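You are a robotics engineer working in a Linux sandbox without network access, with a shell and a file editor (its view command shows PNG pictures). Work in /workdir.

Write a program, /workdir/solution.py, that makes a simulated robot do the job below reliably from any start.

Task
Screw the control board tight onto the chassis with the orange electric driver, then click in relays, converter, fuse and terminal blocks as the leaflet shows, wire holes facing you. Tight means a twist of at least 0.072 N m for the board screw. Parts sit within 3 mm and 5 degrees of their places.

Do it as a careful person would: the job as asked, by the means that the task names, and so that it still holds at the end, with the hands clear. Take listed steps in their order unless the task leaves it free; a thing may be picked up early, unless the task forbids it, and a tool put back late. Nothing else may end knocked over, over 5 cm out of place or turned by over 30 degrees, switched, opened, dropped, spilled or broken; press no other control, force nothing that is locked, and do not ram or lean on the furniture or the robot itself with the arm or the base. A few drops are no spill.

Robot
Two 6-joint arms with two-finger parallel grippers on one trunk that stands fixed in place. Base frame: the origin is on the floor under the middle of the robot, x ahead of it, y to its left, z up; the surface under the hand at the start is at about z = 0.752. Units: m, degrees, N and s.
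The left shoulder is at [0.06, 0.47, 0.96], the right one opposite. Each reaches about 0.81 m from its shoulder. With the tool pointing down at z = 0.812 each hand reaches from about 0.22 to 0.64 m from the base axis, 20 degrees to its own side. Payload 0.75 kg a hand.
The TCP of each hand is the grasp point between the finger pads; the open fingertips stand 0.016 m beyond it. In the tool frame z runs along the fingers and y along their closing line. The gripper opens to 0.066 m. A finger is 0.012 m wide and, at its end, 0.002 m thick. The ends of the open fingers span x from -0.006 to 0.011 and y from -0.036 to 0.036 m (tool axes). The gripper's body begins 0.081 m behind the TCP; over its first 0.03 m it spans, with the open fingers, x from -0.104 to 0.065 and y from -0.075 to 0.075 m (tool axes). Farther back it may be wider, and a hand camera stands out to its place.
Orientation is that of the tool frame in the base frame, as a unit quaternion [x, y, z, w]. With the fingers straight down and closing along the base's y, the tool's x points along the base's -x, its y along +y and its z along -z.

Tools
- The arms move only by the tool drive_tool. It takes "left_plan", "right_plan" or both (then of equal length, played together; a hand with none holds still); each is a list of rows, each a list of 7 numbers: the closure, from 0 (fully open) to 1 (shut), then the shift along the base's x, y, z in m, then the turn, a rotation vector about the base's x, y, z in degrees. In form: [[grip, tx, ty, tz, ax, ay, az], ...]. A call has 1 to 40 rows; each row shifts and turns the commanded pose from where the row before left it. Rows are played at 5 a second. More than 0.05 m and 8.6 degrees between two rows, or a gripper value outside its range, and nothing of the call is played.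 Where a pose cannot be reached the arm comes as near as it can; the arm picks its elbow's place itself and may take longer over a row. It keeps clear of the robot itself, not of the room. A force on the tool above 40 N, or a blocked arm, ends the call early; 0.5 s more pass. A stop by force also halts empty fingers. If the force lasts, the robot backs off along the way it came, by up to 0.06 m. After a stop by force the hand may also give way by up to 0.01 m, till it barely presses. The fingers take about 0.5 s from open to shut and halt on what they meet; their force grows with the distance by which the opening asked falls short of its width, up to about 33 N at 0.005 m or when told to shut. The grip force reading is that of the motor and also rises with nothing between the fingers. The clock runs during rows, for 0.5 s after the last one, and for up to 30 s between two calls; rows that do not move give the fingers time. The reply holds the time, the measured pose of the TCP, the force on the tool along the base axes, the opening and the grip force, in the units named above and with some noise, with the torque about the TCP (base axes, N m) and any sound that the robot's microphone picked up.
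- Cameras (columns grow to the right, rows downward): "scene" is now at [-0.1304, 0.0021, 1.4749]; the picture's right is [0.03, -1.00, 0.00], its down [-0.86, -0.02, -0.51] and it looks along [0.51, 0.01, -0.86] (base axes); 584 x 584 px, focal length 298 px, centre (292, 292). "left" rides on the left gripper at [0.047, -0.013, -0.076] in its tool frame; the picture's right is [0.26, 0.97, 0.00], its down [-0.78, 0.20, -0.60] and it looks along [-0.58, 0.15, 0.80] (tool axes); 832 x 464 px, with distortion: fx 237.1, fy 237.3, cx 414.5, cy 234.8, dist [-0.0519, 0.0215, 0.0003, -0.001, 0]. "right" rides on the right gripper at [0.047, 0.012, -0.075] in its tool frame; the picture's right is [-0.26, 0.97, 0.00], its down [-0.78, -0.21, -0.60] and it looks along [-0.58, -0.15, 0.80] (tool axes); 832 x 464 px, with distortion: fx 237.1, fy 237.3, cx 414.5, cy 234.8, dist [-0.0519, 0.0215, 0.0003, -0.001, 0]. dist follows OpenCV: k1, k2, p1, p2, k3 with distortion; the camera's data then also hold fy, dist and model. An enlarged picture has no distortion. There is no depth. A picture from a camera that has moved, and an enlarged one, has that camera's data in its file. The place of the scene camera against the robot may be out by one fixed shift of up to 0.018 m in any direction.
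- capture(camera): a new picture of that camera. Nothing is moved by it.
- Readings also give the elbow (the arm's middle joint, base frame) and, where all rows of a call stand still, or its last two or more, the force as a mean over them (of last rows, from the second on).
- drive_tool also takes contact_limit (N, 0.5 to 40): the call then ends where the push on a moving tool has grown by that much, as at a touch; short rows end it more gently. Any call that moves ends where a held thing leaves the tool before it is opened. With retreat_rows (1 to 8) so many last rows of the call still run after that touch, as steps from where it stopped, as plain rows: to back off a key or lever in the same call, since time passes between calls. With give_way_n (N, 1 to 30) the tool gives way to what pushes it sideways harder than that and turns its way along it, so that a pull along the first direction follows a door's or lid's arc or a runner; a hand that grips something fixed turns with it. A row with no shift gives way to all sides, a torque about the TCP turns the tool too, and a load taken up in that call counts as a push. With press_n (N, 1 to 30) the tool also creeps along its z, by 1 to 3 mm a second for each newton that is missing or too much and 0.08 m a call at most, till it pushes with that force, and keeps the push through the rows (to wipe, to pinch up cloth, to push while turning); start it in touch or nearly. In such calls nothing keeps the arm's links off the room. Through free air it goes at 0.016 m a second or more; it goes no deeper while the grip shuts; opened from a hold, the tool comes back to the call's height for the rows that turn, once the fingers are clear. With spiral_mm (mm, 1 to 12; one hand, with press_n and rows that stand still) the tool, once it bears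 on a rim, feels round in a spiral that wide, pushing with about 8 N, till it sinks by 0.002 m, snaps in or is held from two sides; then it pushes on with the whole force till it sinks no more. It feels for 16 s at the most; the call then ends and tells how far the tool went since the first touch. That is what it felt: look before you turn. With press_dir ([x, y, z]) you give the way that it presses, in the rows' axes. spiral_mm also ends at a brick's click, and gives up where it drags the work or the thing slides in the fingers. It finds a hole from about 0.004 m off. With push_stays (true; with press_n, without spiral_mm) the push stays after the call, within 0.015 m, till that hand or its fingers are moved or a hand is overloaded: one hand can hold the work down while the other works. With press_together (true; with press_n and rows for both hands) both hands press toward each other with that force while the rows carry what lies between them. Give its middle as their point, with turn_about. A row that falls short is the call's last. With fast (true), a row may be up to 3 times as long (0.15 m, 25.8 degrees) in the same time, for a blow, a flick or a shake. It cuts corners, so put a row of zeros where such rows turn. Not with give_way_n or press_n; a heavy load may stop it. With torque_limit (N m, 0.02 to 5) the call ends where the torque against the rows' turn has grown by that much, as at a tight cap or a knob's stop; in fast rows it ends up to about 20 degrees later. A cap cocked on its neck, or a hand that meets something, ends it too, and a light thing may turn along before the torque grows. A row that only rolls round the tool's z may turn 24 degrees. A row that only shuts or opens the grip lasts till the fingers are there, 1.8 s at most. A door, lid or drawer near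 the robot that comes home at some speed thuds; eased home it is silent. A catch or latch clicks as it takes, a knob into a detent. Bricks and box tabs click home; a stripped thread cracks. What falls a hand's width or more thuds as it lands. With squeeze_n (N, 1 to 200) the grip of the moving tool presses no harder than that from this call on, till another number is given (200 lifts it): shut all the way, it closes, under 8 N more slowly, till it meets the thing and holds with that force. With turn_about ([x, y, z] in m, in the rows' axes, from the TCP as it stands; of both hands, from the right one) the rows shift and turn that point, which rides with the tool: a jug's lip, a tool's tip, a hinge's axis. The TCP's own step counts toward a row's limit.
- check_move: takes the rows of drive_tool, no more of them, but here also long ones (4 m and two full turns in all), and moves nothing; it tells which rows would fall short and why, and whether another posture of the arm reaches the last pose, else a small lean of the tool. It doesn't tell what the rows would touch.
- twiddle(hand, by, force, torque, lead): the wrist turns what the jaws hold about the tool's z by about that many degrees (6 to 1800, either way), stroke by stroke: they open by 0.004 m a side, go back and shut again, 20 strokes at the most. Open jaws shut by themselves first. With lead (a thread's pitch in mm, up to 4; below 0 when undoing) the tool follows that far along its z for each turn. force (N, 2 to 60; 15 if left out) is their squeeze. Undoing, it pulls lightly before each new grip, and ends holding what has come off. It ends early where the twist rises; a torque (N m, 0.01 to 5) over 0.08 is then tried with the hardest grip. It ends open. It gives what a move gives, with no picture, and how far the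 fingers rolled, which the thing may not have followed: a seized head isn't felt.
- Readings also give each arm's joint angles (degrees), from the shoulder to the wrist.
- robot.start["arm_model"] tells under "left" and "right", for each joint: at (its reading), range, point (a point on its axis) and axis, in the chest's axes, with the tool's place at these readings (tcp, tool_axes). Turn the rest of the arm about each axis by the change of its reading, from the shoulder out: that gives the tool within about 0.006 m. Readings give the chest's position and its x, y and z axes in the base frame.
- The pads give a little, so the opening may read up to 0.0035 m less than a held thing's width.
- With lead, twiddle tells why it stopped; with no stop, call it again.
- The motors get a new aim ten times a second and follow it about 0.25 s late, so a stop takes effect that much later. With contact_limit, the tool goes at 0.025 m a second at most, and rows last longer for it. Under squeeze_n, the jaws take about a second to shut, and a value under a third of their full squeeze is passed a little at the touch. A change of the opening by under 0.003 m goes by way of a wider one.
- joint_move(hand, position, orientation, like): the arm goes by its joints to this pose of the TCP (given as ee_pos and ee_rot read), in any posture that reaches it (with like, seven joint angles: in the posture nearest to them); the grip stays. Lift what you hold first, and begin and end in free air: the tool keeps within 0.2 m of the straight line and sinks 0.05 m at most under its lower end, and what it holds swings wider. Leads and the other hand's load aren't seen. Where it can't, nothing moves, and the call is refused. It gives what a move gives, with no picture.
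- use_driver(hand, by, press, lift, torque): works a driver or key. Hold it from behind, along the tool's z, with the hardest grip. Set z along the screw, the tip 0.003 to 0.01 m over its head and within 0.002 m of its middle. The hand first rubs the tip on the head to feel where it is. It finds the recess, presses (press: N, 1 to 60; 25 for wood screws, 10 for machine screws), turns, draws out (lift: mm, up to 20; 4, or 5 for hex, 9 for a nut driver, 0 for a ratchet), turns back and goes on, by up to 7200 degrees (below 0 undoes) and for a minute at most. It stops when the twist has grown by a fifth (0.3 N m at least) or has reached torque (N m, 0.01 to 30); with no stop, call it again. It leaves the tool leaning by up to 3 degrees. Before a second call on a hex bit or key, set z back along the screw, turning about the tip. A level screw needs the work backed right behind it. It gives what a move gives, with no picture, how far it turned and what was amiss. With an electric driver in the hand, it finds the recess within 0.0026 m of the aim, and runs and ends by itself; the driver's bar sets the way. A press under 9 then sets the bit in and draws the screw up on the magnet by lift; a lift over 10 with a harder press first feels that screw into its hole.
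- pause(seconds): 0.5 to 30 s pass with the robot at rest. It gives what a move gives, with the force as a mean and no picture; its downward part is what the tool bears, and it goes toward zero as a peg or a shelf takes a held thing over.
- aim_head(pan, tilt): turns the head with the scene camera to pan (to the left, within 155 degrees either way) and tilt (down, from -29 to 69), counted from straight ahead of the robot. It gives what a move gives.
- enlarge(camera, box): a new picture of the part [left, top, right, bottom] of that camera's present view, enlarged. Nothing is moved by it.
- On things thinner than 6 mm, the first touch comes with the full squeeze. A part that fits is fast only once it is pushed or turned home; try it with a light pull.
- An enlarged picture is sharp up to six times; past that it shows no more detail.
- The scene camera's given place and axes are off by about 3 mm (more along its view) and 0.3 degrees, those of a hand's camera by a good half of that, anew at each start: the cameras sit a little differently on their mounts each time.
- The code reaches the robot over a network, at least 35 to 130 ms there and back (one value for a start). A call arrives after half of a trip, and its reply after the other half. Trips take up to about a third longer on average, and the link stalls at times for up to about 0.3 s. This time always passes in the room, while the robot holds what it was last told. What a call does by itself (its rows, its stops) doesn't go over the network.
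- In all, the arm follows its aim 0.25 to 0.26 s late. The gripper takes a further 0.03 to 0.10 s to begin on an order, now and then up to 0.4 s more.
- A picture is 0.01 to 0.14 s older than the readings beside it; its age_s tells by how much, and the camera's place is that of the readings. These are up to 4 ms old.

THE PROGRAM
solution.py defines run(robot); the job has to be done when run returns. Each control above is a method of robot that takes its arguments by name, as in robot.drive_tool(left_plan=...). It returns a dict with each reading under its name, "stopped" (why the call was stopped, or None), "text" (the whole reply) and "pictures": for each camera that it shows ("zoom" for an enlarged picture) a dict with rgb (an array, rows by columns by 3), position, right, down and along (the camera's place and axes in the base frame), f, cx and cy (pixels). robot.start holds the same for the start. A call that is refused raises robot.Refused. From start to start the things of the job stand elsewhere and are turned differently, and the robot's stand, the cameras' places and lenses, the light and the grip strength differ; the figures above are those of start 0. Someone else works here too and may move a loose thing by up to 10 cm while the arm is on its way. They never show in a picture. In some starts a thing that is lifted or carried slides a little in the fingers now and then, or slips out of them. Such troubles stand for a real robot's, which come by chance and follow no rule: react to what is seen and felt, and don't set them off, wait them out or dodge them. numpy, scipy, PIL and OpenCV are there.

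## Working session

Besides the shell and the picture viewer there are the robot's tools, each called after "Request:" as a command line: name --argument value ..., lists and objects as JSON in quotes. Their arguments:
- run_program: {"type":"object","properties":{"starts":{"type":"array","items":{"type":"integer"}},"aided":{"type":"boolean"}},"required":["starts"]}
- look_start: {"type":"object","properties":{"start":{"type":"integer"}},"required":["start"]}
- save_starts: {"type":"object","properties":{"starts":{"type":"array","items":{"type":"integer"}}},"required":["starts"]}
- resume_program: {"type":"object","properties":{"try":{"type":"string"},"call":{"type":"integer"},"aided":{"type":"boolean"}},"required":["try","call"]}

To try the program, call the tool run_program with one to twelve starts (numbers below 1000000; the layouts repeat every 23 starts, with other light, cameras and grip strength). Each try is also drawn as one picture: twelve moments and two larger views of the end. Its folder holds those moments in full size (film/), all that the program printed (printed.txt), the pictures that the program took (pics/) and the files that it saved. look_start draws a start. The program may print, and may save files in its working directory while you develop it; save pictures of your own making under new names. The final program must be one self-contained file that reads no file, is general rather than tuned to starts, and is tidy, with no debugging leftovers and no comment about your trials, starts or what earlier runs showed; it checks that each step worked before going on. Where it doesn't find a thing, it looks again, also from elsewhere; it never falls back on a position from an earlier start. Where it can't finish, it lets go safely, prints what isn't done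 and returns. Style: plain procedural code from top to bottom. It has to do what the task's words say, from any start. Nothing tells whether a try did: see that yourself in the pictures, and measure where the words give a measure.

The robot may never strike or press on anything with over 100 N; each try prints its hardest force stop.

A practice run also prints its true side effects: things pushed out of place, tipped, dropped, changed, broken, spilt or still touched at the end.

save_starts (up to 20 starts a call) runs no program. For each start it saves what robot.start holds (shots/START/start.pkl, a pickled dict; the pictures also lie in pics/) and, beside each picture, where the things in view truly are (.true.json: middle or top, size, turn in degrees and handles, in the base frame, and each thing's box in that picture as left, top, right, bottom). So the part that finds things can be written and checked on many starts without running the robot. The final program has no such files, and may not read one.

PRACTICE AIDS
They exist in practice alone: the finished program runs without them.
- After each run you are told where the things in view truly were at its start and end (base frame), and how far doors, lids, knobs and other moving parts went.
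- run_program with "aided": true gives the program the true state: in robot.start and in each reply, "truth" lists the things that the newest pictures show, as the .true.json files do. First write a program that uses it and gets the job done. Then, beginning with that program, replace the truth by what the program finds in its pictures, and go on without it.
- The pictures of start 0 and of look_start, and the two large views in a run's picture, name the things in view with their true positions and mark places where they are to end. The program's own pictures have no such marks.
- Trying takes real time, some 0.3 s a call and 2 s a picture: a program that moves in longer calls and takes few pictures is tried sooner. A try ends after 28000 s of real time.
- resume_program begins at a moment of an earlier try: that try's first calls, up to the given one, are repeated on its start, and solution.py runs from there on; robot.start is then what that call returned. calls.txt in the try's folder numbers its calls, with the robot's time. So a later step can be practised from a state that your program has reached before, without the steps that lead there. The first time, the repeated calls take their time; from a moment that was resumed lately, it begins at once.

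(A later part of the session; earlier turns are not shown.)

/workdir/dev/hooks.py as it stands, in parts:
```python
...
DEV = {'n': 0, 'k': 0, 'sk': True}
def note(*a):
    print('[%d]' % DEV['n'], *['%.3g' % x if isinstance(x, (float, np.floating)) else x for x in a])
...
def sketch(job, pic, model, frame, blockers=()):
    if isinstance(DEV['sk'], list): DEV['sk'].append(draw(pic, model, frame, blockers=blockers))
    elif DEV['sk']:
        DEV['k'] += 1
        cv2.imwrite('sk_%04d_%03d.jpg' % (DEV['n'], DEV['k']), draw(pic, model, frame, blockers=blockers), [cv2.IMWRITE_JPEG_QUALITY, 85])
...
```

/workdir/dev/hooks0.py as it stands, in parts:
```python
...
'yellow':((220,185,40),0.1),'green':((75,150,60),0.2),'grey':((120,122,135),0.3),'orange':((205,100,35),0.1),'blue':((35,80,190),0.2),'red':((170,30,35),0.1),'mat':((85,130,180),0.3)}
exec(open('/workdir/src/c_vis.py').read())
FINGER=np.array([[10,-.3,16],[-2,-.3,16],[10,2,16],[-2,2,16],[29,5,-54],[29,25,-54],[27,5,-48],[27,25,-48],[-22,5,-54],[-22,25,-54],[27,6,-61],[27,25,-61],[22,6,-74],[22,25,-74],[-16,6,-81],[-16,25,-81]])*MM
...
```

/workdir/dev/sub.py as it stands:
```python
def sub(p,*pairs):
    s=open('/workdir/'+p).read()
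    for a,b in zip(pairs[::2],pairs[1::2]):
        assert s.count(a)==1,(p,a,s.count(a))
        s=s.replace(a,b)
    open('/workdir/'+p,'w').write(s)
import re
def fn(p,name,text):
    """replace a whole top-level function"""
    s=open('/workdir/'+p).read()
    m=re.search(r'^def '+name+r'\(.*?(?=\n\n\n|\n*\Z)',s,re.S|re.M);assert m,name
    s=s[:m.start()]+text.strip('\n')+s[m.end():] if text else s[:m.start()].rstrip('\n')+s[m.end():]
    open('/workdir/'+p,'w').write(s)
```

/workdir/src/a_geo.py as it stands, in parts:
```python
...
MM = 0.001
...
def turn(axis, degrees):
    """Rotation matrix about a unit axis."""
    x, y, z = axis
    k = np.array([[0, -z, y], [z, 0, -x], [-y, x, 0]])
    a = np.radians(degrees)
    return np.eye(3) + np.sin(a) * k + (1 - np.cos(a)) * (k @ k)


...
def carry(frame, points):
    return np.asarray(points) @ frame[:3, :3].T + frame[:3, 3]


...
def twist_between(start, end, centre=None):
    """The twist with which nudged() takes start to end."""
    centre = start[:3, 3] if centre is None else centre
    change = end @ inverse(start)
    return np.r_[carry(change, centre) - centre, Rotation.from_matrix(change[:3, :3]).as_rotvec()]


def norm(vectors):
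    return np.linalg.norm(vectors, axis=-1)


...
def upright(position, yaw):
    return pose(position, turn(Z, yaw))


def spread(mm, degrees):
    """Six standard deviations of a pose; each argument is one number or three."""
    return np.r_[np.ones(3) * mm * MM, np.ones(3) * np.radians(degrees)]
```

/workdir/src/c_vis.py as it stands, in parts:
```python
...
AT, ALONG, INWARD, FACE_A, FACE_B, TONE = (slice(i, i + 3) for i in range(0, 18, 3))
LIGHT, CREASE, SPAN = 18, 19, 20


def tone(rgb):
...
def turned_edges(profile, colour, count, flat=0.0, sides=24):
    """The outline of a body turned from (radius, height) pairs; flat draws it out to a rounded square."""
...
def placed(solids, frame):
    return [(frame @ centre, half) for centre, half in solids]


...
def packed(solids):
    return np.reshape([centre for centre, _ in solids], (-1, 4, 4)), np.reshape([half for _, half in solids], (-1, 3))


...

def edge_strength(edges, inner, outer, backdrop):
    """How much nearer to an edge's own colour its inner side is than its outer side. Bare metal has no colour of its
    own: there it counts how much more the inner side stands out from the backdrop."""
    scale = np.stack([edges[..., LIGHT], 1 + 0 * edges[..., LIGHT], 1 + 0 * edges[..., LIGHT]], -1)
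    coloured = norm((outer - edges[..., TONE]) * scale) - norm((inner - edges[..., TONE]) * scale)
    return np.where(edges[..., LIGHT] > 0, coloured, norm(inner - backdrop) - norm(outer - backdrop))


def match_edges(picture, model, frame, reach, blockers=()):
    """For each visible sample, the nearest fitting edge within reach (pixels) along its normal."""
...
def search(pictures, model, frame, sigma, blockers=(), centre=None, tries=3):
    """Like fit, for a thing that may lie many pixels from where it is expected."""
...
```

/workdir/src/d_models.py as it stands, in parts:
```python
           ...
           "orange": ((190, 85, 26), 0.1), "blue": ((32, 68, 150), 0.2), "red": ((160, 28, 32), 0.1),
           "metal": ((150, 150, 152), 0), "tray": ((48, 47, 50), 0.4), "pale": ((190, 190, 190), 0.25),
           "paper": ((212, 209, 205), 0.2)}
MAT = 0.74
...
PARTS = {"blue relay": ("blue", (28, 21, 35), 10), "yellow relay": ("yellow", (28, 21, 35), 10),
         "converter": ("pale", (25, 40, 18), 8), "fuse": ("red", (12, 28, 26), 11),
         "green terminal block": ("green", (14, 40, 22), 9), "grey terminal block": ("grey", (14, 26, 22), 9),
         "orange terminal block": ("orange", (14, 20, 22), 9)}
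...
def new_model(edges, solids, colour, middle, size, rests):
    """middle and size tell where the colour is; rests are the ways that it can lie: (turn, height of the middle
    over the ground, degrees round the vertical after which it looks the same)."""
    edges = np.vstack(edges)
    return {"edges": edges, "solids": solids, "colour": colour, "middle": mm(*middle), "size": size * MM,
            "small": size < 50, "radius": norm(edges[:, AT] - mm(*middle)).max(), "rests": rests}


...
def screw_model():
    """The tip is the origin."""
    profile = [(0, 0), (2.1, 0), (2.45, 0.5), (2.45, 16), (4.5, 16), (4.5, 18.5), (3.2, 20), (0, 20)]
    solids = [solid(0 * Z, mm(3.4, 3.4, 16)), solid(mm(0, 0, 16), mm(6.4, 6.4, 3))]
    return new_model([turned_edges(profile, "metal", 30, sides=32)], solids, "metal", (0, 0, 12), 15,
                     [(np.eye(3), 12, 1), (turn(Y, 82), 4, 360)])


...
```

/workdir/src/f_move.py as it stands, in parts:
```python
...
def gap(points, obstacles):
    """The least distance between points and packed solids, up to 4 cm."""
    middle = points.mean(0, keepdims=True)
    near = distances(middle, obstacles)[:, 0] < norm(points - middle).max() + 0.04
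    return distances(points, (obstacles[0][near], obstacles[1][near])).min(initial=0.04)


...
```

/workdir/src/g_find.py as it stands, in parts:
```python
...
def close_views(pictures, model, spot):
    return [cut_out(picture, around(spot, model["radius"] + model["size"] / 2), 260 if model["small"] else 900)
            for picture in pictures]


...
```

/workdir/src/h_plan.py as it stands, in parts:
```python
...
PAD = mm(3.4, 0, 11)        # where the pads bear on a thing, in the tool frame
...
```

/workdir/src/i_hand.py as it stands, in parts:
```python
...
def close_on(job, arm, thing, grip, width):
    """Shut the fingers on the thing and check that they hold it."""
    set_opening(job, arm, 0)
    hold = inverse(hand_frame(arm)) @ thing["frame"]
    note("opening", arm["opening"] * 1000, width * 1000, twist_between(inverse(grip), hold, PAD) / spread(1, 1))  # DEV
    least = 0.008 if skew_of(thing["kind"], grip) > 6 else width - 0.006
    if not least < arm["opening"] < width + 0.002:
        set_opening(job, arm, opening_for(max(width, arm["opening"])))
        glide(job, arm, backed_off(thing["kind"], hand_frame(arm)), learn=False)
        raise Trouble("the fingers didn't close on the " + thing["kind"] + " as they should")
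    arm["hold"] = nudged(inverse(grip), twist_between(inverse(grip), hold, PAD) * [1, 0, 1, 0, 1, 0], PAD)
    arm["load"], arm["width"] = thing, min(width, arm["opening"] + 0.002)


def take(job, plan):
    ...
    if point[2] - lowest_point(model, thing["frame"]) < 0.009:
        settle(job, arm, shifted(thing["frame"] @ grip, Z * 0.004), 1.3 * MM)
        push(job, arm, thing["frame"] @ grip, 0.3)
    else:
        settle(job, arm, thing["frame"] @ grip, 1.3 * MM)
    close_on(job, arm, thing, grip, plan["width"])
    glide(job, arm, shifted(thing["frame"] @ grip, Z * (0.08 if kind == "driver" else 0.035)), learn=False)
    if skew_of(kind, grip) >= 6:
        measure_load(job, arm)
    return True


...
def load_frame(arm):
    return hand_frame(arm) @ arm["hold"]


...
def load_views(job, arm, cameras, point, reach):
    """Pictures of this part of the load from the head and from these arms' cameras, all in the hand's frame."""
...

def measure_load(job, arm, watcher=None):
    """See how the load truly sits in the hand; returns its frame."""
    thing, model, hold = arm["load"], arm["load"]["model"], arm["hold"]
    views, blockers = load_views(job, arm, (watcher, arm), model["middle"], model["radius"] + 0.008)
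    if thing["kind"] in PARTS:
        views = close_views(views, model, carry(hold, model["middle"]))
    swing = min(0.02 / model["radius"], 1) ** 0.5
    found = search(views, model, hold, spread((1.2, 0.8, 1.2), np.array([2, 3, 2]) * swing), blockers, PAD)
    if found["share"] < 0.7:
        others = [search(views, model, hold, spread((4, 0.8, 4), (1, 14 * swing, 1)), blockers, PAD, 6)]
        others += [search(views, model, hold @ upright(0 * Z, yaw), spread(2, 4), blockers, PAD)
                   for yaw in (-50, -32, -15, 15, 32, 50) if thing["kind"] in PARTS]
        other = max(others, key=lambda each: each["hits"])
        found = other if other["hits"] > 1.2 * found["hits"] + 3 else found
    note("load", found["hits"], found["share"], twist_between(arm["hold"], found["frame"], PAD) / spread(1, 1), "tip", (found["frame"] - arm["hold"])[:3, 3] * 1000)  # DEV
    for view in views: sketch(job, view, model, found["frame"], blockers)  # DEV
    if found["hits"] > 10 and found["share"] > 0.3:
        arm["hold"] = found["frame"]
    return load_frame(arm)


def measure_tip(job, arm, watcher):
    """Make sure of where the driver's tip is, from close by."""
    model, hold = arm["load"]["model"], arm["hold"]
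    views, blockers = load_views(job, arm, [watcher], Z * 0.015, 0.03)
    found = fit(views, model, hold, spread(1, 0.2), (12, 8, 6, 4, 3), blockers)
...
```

```bash
cd /workdir && python3 - <<'E'
import sys;sys.path.insert(0,'dev')
from sub import *
fn('src/c_vis.py','edge_strength','''def edge_strength(edges, inner, outer, backdrop):
    """How much nearer to an edge's own colour its inner side is than its outer side. Bare metal has no colour of its
    own: there it counts how much more the inner side stands out from the backdrop, and on a thread that it is grey."""
    light = edges[..., LIGHT]
    scale = np.stack([light, 1 + 0 * light, 1 + 0 * light], -1)
    coloured = norm((outer - edges[..., TONE]) * scale) - norm((inner - edges[..., TONE]) * scale)
    grey = np.where(light == THREADED, 0.58 - 2 * norm(inner[..., 1:]), np.inf)
    return np.where(light > 0, coloured, np.minimum(norm(inner - backdrop) - norm(outer - backdrop), grey))
''')
sub('src/c_vis.py','''LIGHT, CREASE, SPAN = 18, 19, 20
''','''LIGHT, CREASE, SPAN = 18, 19, 20
POLISHED, THREADED = 0, -1      # in the column LIGHT, for bare metal
''')
sub('src/d_models.py','''"metal": ((150, 150, 152), 0), "tray": ((48, 47, 50), 0.4), "pale": ((190, 190, 190), 0.25),
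           "paper": ((212, 209, 205), 0.2)}''','''"tray": ((48, 47, 50), 0.4), "pale": ((190, 190, 190), 0.25), "paper": ((212, 209, 205), 0.2),
           "metal": ((150, 150, 152), POLISHED)}''',
'''    return new_model([turned_edges(profile, "metal", 30, sides=32)], solids, "metal", (0, 0, 12), 15,
                     [(np.eye(3), 12, 1), (turn(Y, 82), 4, 360)])''','''    edges = turned_edges(profile, "metal", 30, sides=32)
    edges[norm(edges[:, :2]) < 3 * MM, LIGHT] = THREADED
    return new_model([edges], solids, "metal", (0, 0, 12), 15, [(np.eye(3), 12, 1), (turn(Y, 82), 4, 360)])''')
E
grep -n "metal\|LIGHT" src/g_find.py; cat src/g_find.py
```

```text
61:    best = np.min([colour_distance(tones, other) for other in COLOURS if other != "metal"], 0)
89:    """Where a picture has this colour. Bare metal of this size (pixels) is told by being brighter than what is round
91:    if colour != "metal":
184:        extra += 0.15 * (model["colour"] == "metal") + 0.12 * (small and lean_of(start) < 45)


# ------------------------------------------------------------------ finding things

def new_thing(kind, frame=None, model=None):
    return {"kind": kind, "frame": frame, "model": model or MODELS[kind], "seat": None, "home": None, "tight": False,
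            "marks": np.zeros(2), "tried": []}


def things_of(job, kind):
    return [thing for thing in job["things"] if thing["kind"] == kind]


def middle_of(thing):
    return carry(thing["frame"], thing["model"]["middle"])


def forget(job, thing):
    """Give up a thing's place; one that has been given up twice is passed over in later pictures."""
    job["misses"].append((thing["kind"], middle_of(thing)))
    thing["frame"] = None


def bench_tiles(view):
    """Rows of boxes that cover the bench in the scene camera's view."""
    whole = len(view["free"])
    pixels = np.clip(project(view, [[0.2, 0.72, MAT], [0.2, -0.72, MAT], [0.95, 0, MAT + 0.28]]), 0, whole)
    side = round(whole * view["f"] / 1400)
    counts = np.minimum(np.ceil(np.ptp(pixels, axis=0) / side), whole // side).astype(int)
    left, top = np.clip((pixels.min(0) + pixels.max(0) - counts * side) // 2, 0, whole - counts * side).astype(int)
    return [[[x, y, x + side, y + side] for x in range(left, left + counts[0] * side, side)]
            for y in range(top, top + counts[1] * side, side)]


def bench_picture(job):
    """The whole bench, put together from enlarged pictures that are evened out by a wide one."""
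    wide = job["robot"].capture(camera="scene")["pictures"]["scene"]["rgb"]
    shots = [[job["robot"].enlarge(camera="scene", box=box)["pictures"]["zoom"] for box in row] for row in job["tiles"]]
    rgb = np.vstack([np.hstack([shot["rgb"] * np.float32(wide[y0:y1, x0:x1].mean((0, 1)) / shot["rgb"].mean((0, 1)))
                                for shot, (x0, y0, x1, y1) in zip(*row)]) for row in zip(shots, job["tiles"])])
    if job["gains"] is None:
        job["gains"] = mat_gains(rgb)
    return as_picture(dict(shots[0][0], rgb=rgb), job["scene"]["frame"], job["gains"])


def cut_out(picture, points, most):
    """The part of a picture round the points, reduced to so many pixels a side at most."""
    whole = np.array(picture["free"].shape[::-1])
    pixels = project(picture, points)
    low = np.clip(pixels.min(0) - 16, 0, whole - 32).astype(int)
    high = np.clip(pixels.max(0) + 16, low + 32, whole).astype(int)
    step = int((high - low).max() // most) + 1
    size = np.maximum((high - low) // step, 1)
    part = slice(low[1], low[1] + size[1] * step), slice(low[0], low[0] + size[0] * step)
    return {"frame": picture["frame"], "f": picture["f"] / step, "centre": (picture["centre"] + 0.5 - low) / step - 0.5,
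            **{key: cv2.resize(picture[key][part], size, interpolation=cv2.INTER_AREA) for key in ("rgb", "free")}}


def looks(tones, colour):
    """Where no other colour fits much better than this one."""
    best = np.min([colour_distance(tones, other) for other in COLOURS if other != "metal"], 0)
    return colour_distance(tones, colour) < np.minimum(1.3 * best + 0.05, 0.6)


def bench_grid(step, height):
    x, y = np.meshgrid(np.arange(0.2, 1.0, step), np.arange(-0.74, 0.74, step), indexing="ij")
    return np.stack([x, y, np.full_like(x, height)], -1)


def on_map(cells, points):
    """What a map of the bench, in cells of 4 mm, holds at these points."""
    return sample(cells, (np.asarray(points)[..., 1::-1] - [-0.74, 0.2]) / (4 * MM))


def unexplained(job, picture, but, on_work):
    """Where the picture shows none of the known things but trays; or, with on_work, where it shows their plates."""
    taken, work = np.zeros((2, *picture["free"].shape), np.uint8)
    for thing in standing(job, but):
        boxes = solids_of([thing])
        if thing["kind"] in ("chassis", "board", "board rest", "screw plate"):
            paint(work, picture, np.vstack([corners(box) for box in boxes]), 1)
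            boxes = boxes[1:]
        for box in [] if thing["kind"] == "bench" or "tray" in thing["kind"] else boxes:
            paint(taken, picture, around(corners(box), 2.5 * MM), 1)
    return picture["free"] * ((work == on_work) & (taken == 0))


def patches(rgb, colour, size):
    """Where a picture has this colour. Bare metal of this size (pixels) is told by being brighter than what is round
    it or, seen from close by, paler."""
    if colour != "metal":
        return looks(tone(rgb), colour)
    backdrop = cv2.medianBlur(np.clip(rgb, 0, 255).astype(np.uint8), min(int(size * 0.7), 60) * 2 + 3)
    tint, tint_round = (norm(tone(each)[..., 1:]) for each in (rgb, backdrop))
    paler = (tint < 0.7 * tint_round - 0.04) & (size > 36)
    return ((rgb[..., 0] > 1.15 * backdrop[..., 0] + 9) | paler) & (tint < 0.28)


def likely_spots(job, picture, model, but=(), on_work=False):
    """Places on the bench where the picture has a patch of the model's colour and size, the clearest first."""
    cells = 12
    grid = bench_grid(model["size"] / cells, MAT + model["rests"][0][1] * MM)
    pixels = project(picture, grid)
    patch = patches(sample(picture["rgb"], pixels), model["colour"], cells)
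    patch = np.float32(patch & (sample(unexplained(job, picture, but, on_work), pixels) > 250))
    patch *= on_map(job["bench"], on_level(picture, pixels, MAT))
    near, far = (cv2.GaussianBlur(patch, (0, 0), cells * k, borderType=cv2.BORDER_CONSTANT) for k in (0.36, 1))
    response = near - far * model["small"]
    peaks = (response == cv2.dilate(response, np.ones((7, 7)))) & (response > 0.025)
    peaks &= grid[..., 0] < (0.85 if model["small"] else 1)
    return grid[peaks][np.argsort(-response[peaks])]


def resting_place(job, picture, spot, height):
    """Where the ray to the spot first comes to this height over the mat or something flat on it."""
    pixel, best = project(picture, spot), None
    for centre, half in solids_of(standing(job)):
        point = on_level(picture, pixel, centre[2, 3] + half[2] + height)
        flat = centre[2, 2] > 0.99 and half[:2].min() > 0.019
        if flat and np.all(np.abs(carry(inverse(centre), point))[:2] < half[:2] - 5 * MM):
            best = point if best is None or point[2] > best[2] else best
    return spot if best is None else best


def filling(picture, model, frame, blockers):
    """How much more of a small thing's outline is filled with its colour than of a band round it."""
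    pixel_size = carry(inverse(picture["frame"]), frame[:3, 3])[2] / picture["f"]
    if "patches" not in picture:
        picture["patches"] = patches(picture["rgb"], model["colour"], model["size"] / pixel_size)
    inside, band = np.zeros((2, *picture["free"].shape), np.uint8)
    for box in placed(model["solids"], frame):
        paint(inside, picture, corners(box), 1)
        paint(band, picture, corners((box[0], box[1] + 5 * MM)), 1)
    for box in placed(model["solids"], frame):
        paint(band, picture, corners((box[0], box[1] + 1.5 * MM)), 0)
    shares = []
    for mask in (inside, band):
        rows, columns = np.nonzero(mask & picture["free"])
        some = np.c_[columns, rows][::len(rows) // 300 + 1]
        eye = picture["frame"][:3, 3]
        some = some[~hidden(eye, eye + rays(picture, some) * (norm(frame[:3, 3] - eye) - model["size"]), blockers)]
        shares.append(picture["patches"][some[:, 1], some[:, 0]].sum() / max(len(some), 1))
    return shares[0] - 2 * shares[1]


def rough_frames(job, picture, model, spot, blockers):
    """The few ways of lying near the spot that suit the picture best."""
    size = model["size"]
    blur = max(1.2, round(size / 14 * picture["f"] / carry(inverse(picture["frame"]), spot)[2], 1))
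    steps = sorted(range(-6, 7), key=abs)
    offsets = np.array([pose((x * size / 14, y * size / 14, 0)) for x in steps for y in steps])
    starts = []
    for rotation, height, period in model["rests"]:
        level = on_level(picture, project(picture, spot), MAT + height * MM)
        middle = resting_place(job, picture, spot, height * MM) if model["small"] else level
        ranked = []
        for yaw in range(0, period, 12):
            frames = offsets @ upright(middle, wrap(yaw, period)) @ pose(rotation=rotation) @ pose(-model["middle"])
            scores = rank_frames(picture, model, frames, blur, blockers)
            ranked.append((scores.max(), frames[scores.argmax()]))
        starts += sorted(ranked, key=lambda entry: -entry[0])[:period // 90 + 2]
    least = max(0.1, 0.6 * max(score for score, _ in starts))
    return [fit([picture], model, frame, spread((size * 100, size * 100, 0.05), (0.3, 0.3, 10)),
                (round(2 * blur) + 1, 4, 3), blockers, carry(frame, model["middle"]))["frame"]
            for score, frame in starts if score > least]


def close_views(pictures, model, spot):
    return [cut_out(picture, around(spot, model["radius"] + model["size"] / 2), 260 if model["small"] else 900)
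            for picture in pictures]


def judge(views, model, frame, blockers):
    """Fit the model to the first view. Its merit tells how well all the views bear it out: about 1 or more if the
    thing is there."""
    small, raised_up = model["small"], model["colour"] in ("steel", "board", "orange") and not model["small"]
    sigma = spread(5, (1.5, 1.5, 8)) if raised_up else spread((2, 2, 0.05), (0.2, 0.2, 8))
    fits = []
    for view in views:
        start = fits[0]["frame"] if fits else frame
        found = fit([view], model, start, sigma, (6, 4, 3) if small and not fits else (10, 7, 5, 4, 3), blockers,
                    carry(start, model["middle"]))
        extra = filling(view, model, found["frame"], blockers) if small else 0.35
        extra += 0.15 * (model["colour"] == "metal") + 0.12 * (small and lean_of(start) < 45)
        fits.append(dict(found, merit=found["hits"] / (found["shown"] + 6) + extra))
    weights = [min(each["shown"], 20) + 1 for each in fits]
    return dict(fits[0], merit=np.average([each["merit"] for each in fits], weights=weights))


def match_near(job, pictures, model, spot, blockers):
    """The best fit of the model near the spot in the first picture, however it lies; the others are witnesses."""
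    rough = cut_out(pictures[0], around(spot, model["radius"] + model["size"] / 2), 110 if model["small"] else 260)
    views = close_views(pictures, model, spot)
    fits = [judge(views, model, frame, blockers) for frame in rough_frames(job, rough, model, spot, blockers)]
    return max(fits, key=lambda found: found["merit"], default={"merit": 0})


def read_marks(job, picture, thing):
    """Tell a part's top by its print or screws, and a terminal block's front by its wire holes; turn its frame to
    suit. thing["marks"] sums up how clearly the front and the top have been seen."""
    (centre, half), = solids_of([thing])
    eye, blockers = picture["frame"][:3, 3], blockers_for(job, [thing])
    grid = np.stack(np.meshgrid(*[np.linspace(-0.7, 0.7, 15)] * 2), -1).reshape(-1, 2)
    for i, (axis, marked) in enumerate(((0, -1), (2, 1))):
        side = np.sign((eye - centre[:3, 3]) @ centre[:3, axis])
        points = carry(centre, np.insert(grid, axis, side, 1) * half)
        facing = unit(eye - points.mean(0)) @ centre[:3, axis] * side
        pixels = project(picture, points)
        shown = (sample(picture["free"], pixels) > 250) & ~hidden(eye, points, blockers)
        if facing > 0.25 and shown.mean() > 0.7:
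            shades = tone(sample(picture["rgb"], pixels[shown]))[:, 0]
            plane = np.c_[grid[shown], np.ones(shown.sum())]
            busy = np.ptp(np.percentile(shades - plane @ np.linalg.lstsq(plane, shades, rcond=None)[0], [4, 96]))
            note("marks", thing["kind"], axis, side, facing, busy)  # DEV
            thing["marks"][i] += side * marked * np.clip((busy - 0.3) / 0.15, -1, 1) * min(2 * facing, 1)
    for mark, axis in zip(thing["marks"], (Z, X)):
        if mark < 0:
            thing["frame"] = nudged(thing["frame"], np.r_[0 * Z, thing["frame"][:3, :3] @ axis * np.pi], centre[:3, 3])
    thing["marks"] = np.abs(thing["marks"])


def find_kind(job, picture, kind, most, near=None):
    """The frames of up to so many things of this kind that the picture shows and that aren't known yet: on the mat and
    the trays or, near a given point, on the work itself."""
    model, blockers, fits, chosen = MODELS[kind], blockers_for(job), [], []
    misses = [point for other, point in job["misses"] if other == kind]
    known = [point for point in misses if (norm(misses - point) < 0.012).sum() > 1]
    known += [middle_of(thing) for thing in standing(job) if thing["model"].get("colour") == model["colour"]]
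    spots = likely_spots(job, picture, model, on_work=near is not None)
    for spot in [spot for spot in spots if near is None or norm((spot - near)[:2]) < 0.16][:5 + 13 * model["small"]]:
        found = match_near(job, [picture], model, spot, blockers)
        note("  try", kind, spot, found.get("hits"), found.get("share"), found["merit"])  # DEV
        if found["merit"] > (0.85 if near is None else 1.05) and found["hits"] > (7 if near is None else 11):
            fits.append(found)
        chosen, taken = [], list(known)
        for found in sorted(fits, key=lambda each: -each["merit"]):
            middle = carry(found["frame"], model["middle"])
            alone = all(norm(middle - point) > 0.55 * model["size"] for point in taken)
            if len(chosen) < most and alone and on_map(job["bench"], middle):
                chosen.append(found)
                taken.append(middle)
        if len(chosen) == most and chosen[-1]["merit"] > 1.2 and near is None:
            break
    for found in chosen:  # DEV
        note("found", kind, carry(found["frame"], model["middle"]) * 1000, yaw_of(found["frame"]), lean_of(found["frame"]), found["hits"], found["share"], found["merit"])  # DEV
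    return [found["frame"] for found in chosen]


def find_missing(job, picture, kinds=MODELS):
    """Look in the picture for each thing whose place isn't known."""
    for kind in kinds:
        missing = [thing for thing in things_of(job, kind) if thing["frame"] is None]
        frames = find_kind(job, picture, kind, len(missing)) if missing else []
        if len(frames) < len(missing) and kind in job["lost at"]:
            frames += find_kind(job, picture, kind, 1, job["lost at"][kind])
        for thing, frame in zip(missing, frames):
            thing["frame"], thing["marks"] = frame, np.zeros(2)
            holder, rest = things_of(job, "holder")[0], things_of(job, "board rest")[0]
            if kind in PARTS:
                read_marks(job, picture, thing)
            elif kind == "chassis":
                level_scene(job, picture, thing)
            elif kind == "board" and thing["home"] is None and rest["frame"] is None:
                rest["frame"] = upright([*frame[:2, 3], MAT], yaw_of(frame))
            elif kind == "driver" and holder["frame"] is not None and (inverse(holder["frame"]) @ frame)[1, 3] < 0:
                holder["frame"] = holder["frame"] @ upright(0 * Z, 180 * (thing["home"] is None))


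def level_scene(job, picture, chassis):
    """The chassis lies level on the mat: that tells how the scene camera truly sits."""
    level = upright([*chassis["frame"][:2, 3], MAT + 12 * MM], wrap(yaw_of(chassis["frame"]), 180))
    seen = chassis["frame"] @ upright(0 * Z, 180 * round((yaw_of(level) - yaw_of(chassis["frame"])) / 180))
    picture["frame"] = job["scene"]["frame"] = level @ inverse(seen) @ picture["frame"]
    chassis["frame"] = level


def map_mat(job, picture):
    """Note where the mat is bare and how far it reaches, in cells of 4 mm."""
    tones = tone(sample(picture["rgb"], project(picture, bench_grid(4 * MM, MAT))))
    job["bare"] = np.uint8(colour_distance(tones, "mat") < 0.17)
    labels = cv2.connectedComponents(cv2.morphologyEx(job["bare"], cv2.MORPH_OPEN, np.ones((11, 11))))[1]
    areas = np.bincount(labels[labels > 0], minlength=1)
    mat = np.uint8(areas[labels] >= 0.15 * areas.max())
    job["bench"] = cv2.fillConvexPoly(np.zeros_like(mat), cv2.convexHull(cv2.findNonZero(mat)), 1)


def take_stock(job, picture):
    """Check in a picture of the whole bench that the loose things are still in their places, and find the rest."""
    map_mat(job, picture)
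    doubtful = []
    for thing in standing(job):
        if thing["kind"] not in ("bench", "chassis") and not thing["seat"]:
            model = thing["model"]
            found = judge(close_views([picture], model, middle_of(thing)), model, thing["frame"], blockers_for(job, [thing]))
            note("stock", thing["kind"], found["hits"], found["shown"], found["merit"])  # DEV
            if found["merit"] < 0.85 and found["shown"] > (12 if model["small"] else 60):
                doubtful.append((thing, thing["frame"]))
    for thing, _ in doubtful:
        thing["frame"] = None
    find_missing(job, picture)
    for thing, frame in doubtful:
        if thing["frame"] is None and thing["kind"] not in HANDLED:
            thing["frame"] = frame


def survey(job):
    for arm in job["arms"]:
        if not arm["load"]:
            park(job, arm)
    picture = bench_picture(job)
    for arm in job["arms"]:
        mask_arm(picture, arm)
    take_stock(job, picture)
    sketch_all(job, picture)  # DEV


def loose_things(job, kind):
    return [thing for thing in standing(job) if thing["kind"] == kind and not thing["seat"]]


def look_about(job, kind, count):
    """Look with the hands' cameras till so many loose things of this kind are known: where one was lost or else behind
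    the chassis, then all over the bench."""
    first = job["lost at"].get(kind, middle_of(things_of(job, "chassis")[0]) + X * 0.13) * [1, 1, 0] + Z * MAT
    points = [np.array([x, y * side, MAT]) for side in (-1, 1) for x, y in (
        (0.4, 0.08), (0.58, 0.08), (0.76, 0.1), (0.76, 0.35), (0.55, 0.33), (0.34, 0.3), (0.38, 0.56), (0.65, 0.58))]
    for point in [first] + sorted(points, key=lambda point: norm(point - first)):
        arm = job["arms"][int(point[1] < 0)]
        q = viewpoint(job, arm, point, 0.25, (75, 62, 50, 40)) if len(loose_things(job, kind)) < count else None
        if q is not None:
            travel(job, arm, q)
            sight(job, arm)
            find_missing(job, hand_picture(job, arm, around(point, 0.15)), [kind])


def hunt(job, kind):
    """Find a loose thing of this kind."""
    survey(job)
    look_about(job, kind, 1)
    if not loose_things(job, kind):
        job["misses"] = []
        raise Trouble("no " + kind + " is to be seen")
```

```bash
cd /workdir && grep -n "THREADED" src/*.py && python3 - <<'E'
import sys;sys.path.insert(0,'dev')
from sub import *
fn('src/i_hand.py','measure_load','''def measure_load(job, arm, watcher=None):
    """See how the load truly sits in the hand; returns its frame."""
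    thing, model, hold = arm["load"], arm["load"]["model"], arm["hold"]
    views, blockers = load_views(job, arm, (watcher, arm), model["middle"], model["radius"] + 0.008)
    if thing["kind"] in PARTS:
        views = close_views(views, model, carry(hold, model["middle"]))
    swing = min(0.02 / model["radius"], 1) ** 0.5
    usual = spread((1.2, 0.8, 1.2), np.array([2, 3, 2]) * swing)
    found = search(views, model, hold, usual, blockers, PAD, 5 if thing["kind"] == "screw" else 2)
    if found["share"] < 0.7:
        guesses = [(hold, spread((4, 0.8, 4), (1, 14 * swing, 1)))]
        guesses += [(arm["first hold"], usual)] if thing["kind"] == "screw" else []
        guesses += [(hold @ upright(0 * Z, yaw), spread(2, 4))
                    for yaw in (-50, -32, -15, 15, 32, 50) if thing["kind"] in PARTS]
        least = 1.35 * found["score"] + 3
        for start, sigma in guesses:
            other = search(views, model, start, sigma, blockers, PAD, 2 if len(guesses) > 2 else 6)
            if other["score"] > least and gap(PAD[None], packed(placed(model["solids"], other["frame"]))) < 5 * MM:
                found, least = other, other["score"]
    note("load", found["hits"], found["share"], twist_between(arm["hold"], found["frame"], PAD) / spread(1, 1), "tip", (found["frame"] - arm["hold"])[:3, 3] * 1000)  # DEV
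    for view in views: sketch(job, view, model, found["frame"], blockers)  # DEV
    if found["hits"] > 10 and found["share"] > 0.38:
        arm["hold"] = found["frame"]
    return load_frame(arm)
''')
sub('src/i_hand.py','''    arm["load"], arm["width"] = thing, min(width, arm["opening"] + 0.002)''','''    arm["load"], arm["width"], arm["first hold"] = thing, min(width, arm["opening"] + 0.002), arm["hold"]''')
E
grep -h "\] load " runs/02[57]*/out.txt | awk '{print $4}' | sort -n | head -30 | tr '\n' ' '; grep -h -A1 "\] deeper" runs/02[57]*/out.txt | grep push | head -40 | cut -c1-100
```

```text
src/c_vis.py:7:POLISHED, THREADED = 0, -1      # in the column LIGHT, for bare metal
src/c_vis.py:175:    grey = np.where(light == THREADED, 0.58 - 2 * norm(inner[..., 1:]), np.inf)
src/d_models.py:119:    edges[norm(edges[:, :2]) < 3 * MM, LIGHT] = THREADED
0.279 0.305 0.308 0.309 0.316 0.351 0.433 0.438 0.557 0.579 0.587 0.588 0.6 0.603 0.615 0.617 0.619 0.62 0.637 0.644 0.646 0.653 0.658 0.658 0.661 0.667 0.667 0.667 0.672 0.686 [94] push 0.5 [ 0.87  0.41  0.68  0.2  -0.24  0.17] [-1.8 -2.2  0.9]
[123] push 0.5 [-1.07 -0.41 -1.96 -0.09  0.09  0.12] [0.7 1.2 1.3]
[150] push 0.5 [ 0.49  0.08 -0.6   0.08 -0.19  0.21] [-1.6 -2.3  1.3]
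[186] push 0.5 [ 0.31  0.09 -0.82 -0.   -0.23  0.07] [-2.1 -2.8  1.6]
[117] push 0.5 [-0.09  0.87 -1.4   0.24  0.16 -0.05] [ 0.9 -0.4  0.4]
[149] push 0.5 [ 0.69  1.79  2.72  0.27 -0.27  0.08] [-1.7 -0.9  0.9]
[163] push 0.5 [-0.45  0.1  -0.91  0.19  0.17 -0.07] [0.5 1.9 0.7]
[191] push 0.5 [ 0.3  -0.12 -0.43  0.03 -0.01 -0.13] [-3.3 -3.6  0.2]
[93] push 0.5 [ 0.35  0.11 -0.34  0.47 -0.42 -0.49] [-4.9  3.6  1.9]
[123] push 0.5 [ 0.52  0.83  1.25 -0.25 -0.08  0.24] [ 0.9  2.7 -0.6]
[156] push 0.5 [ 0.79  0.47 -0.5  -0.04 -0.06 -0.24] [-1.8 -1.   0.5]
[185] push 0.5 [ 0.76 -0.11 -0.25 -0.14  0.12 -0.05] [-1.5 -1.4  1.9]
[104] push 0.5 [ 0.42 -0.23  1.73 -0.22 -0.06  0.08] [-4.4  2.3  2.7]
[137] push 0.5 [-0.38  0.04 -1.48 -0.02 -0.13  0.04] [ 0.2 -1.   1.7]
[167] push 0.5 [ 0.06 -0.48  0.28 -0.14  0.01 -0.02] [-3.1 -1.3  0.4]
[196] push 0.5 [-0.32  0.28 -1.08  0.23  0.03 -0.06] [ 1.2  0.9 -0.2]
[350] push 1.5 [ 0.16  0.67 -1.65 -0.2  -0.13  0.33] [-1.5 -1.6 -1.8]
[446] push 1.5 [ 0.09 -1.06 -3.42  0.03  0.06 -0.18] [-1.7 -0.7 -1.4]
[539] push 1.5 [-0.13 -0.   -1.21 -0.55 -0.16  0.1 ] [-1.5 -1.  -2.5]
[643] push 1.5 [ 0.35 -0.25 -2.2  -0.11  0.    0.05] [-1.9 -0.6 -2.7]
[739] push 1.5 [-0.11 -0.69 -2.22 -0.36 -0.03  0.08] [-0.1 -0.9 -1.7]
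[834] push 1.5 [ 0.02 -1.2  -1.68 -0.33 -0.04 -0.06] [-2.5 -1.6 -1.8]
[113] push 0.5 [ 0.37  0.23 -1.47 -0.07 -0.45 -0.14] [-1.   0.8  0.6]
[200] push 0.5 [ 0.31 -0.11 -0.47 -0.05 -0.15 -0.03] [-1.5  1.3  0.5]
[230] push 0.5 [ 0.81  1.6  -0.32  0.27 -0.08 -0.  ] [-4.5 -4.   1.8]
[257] push 0.5 [ 0.22 -0.2   0.13  0.02  0.11 -0.15] [-2.3 -3.6  2.2]
[519] push 1.5 [ 0.47  1.43 -1.05 -0.14 -0.02  0.79] [ 0.1 -0.9 -2.3]
[93] push 0.5 [ 1.25 -0.61  0.81 -0.06 -0.35 -0.07] [-2.3  1.5  1.6]
[120] push 0.5 [-0.28 -0.12 -0.6  -0.15 -0.05  0.03] [ 0.9 -1.3  2. ]
[159] push 0.5 [ 1.02  0.08 -1.85  0.03 -0.14 -0.18] [-2.1 -2.9  3.4]
[211] push 0.5 [ 1.2   1.2   2.32  0.37 -0.26 -0.05] [-2.3 -3.7  2.7]
[357] push 1.5 [-0.49 -1.84 -3.94 -0.58  0.23  0.15] [ 1.1  0.2 -2.1]
[459] push 1.5 [ 2.49 -0.98 -0.22 -0.03 -0.4   0.28] [ 0.9  0.1 -1.6]
[113] push 0.5 [ 0.7   0.19 -0.88 -0.23 -0.24 -0.09] [-0.3 -0.2  0.5]
[143] push 0.5 [ 2.33 -1.18  4.24 -0.68 -0.47  0.37] [-0.9  1.9 10.8]
[147] push 0.5 [ 0.45 -0.29 -1.32 -0.13 -0.17 -0.05] [ 1.6 -1.   1.7]
[190] push 0.5 [ 0.54  0.05  0.18 -0.04  0.22 -0.23] [-1.2 -0.4  1.7]
[243] push 0.5 [-0.14 -0.23 -1.12 -0.04  0.12  0.08] [-0.7 -1.2  1.6]
[376] push 1.5 [-1.35  1.09 -3.79 -0.12  0.18  0.27] [-2.7 -1.9 -1.8]
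[476] push 1.5 [-2.49  0.91 -4.41  0.04  0.42 -0.22] [ 0.2 -0.5 -1.9]
```

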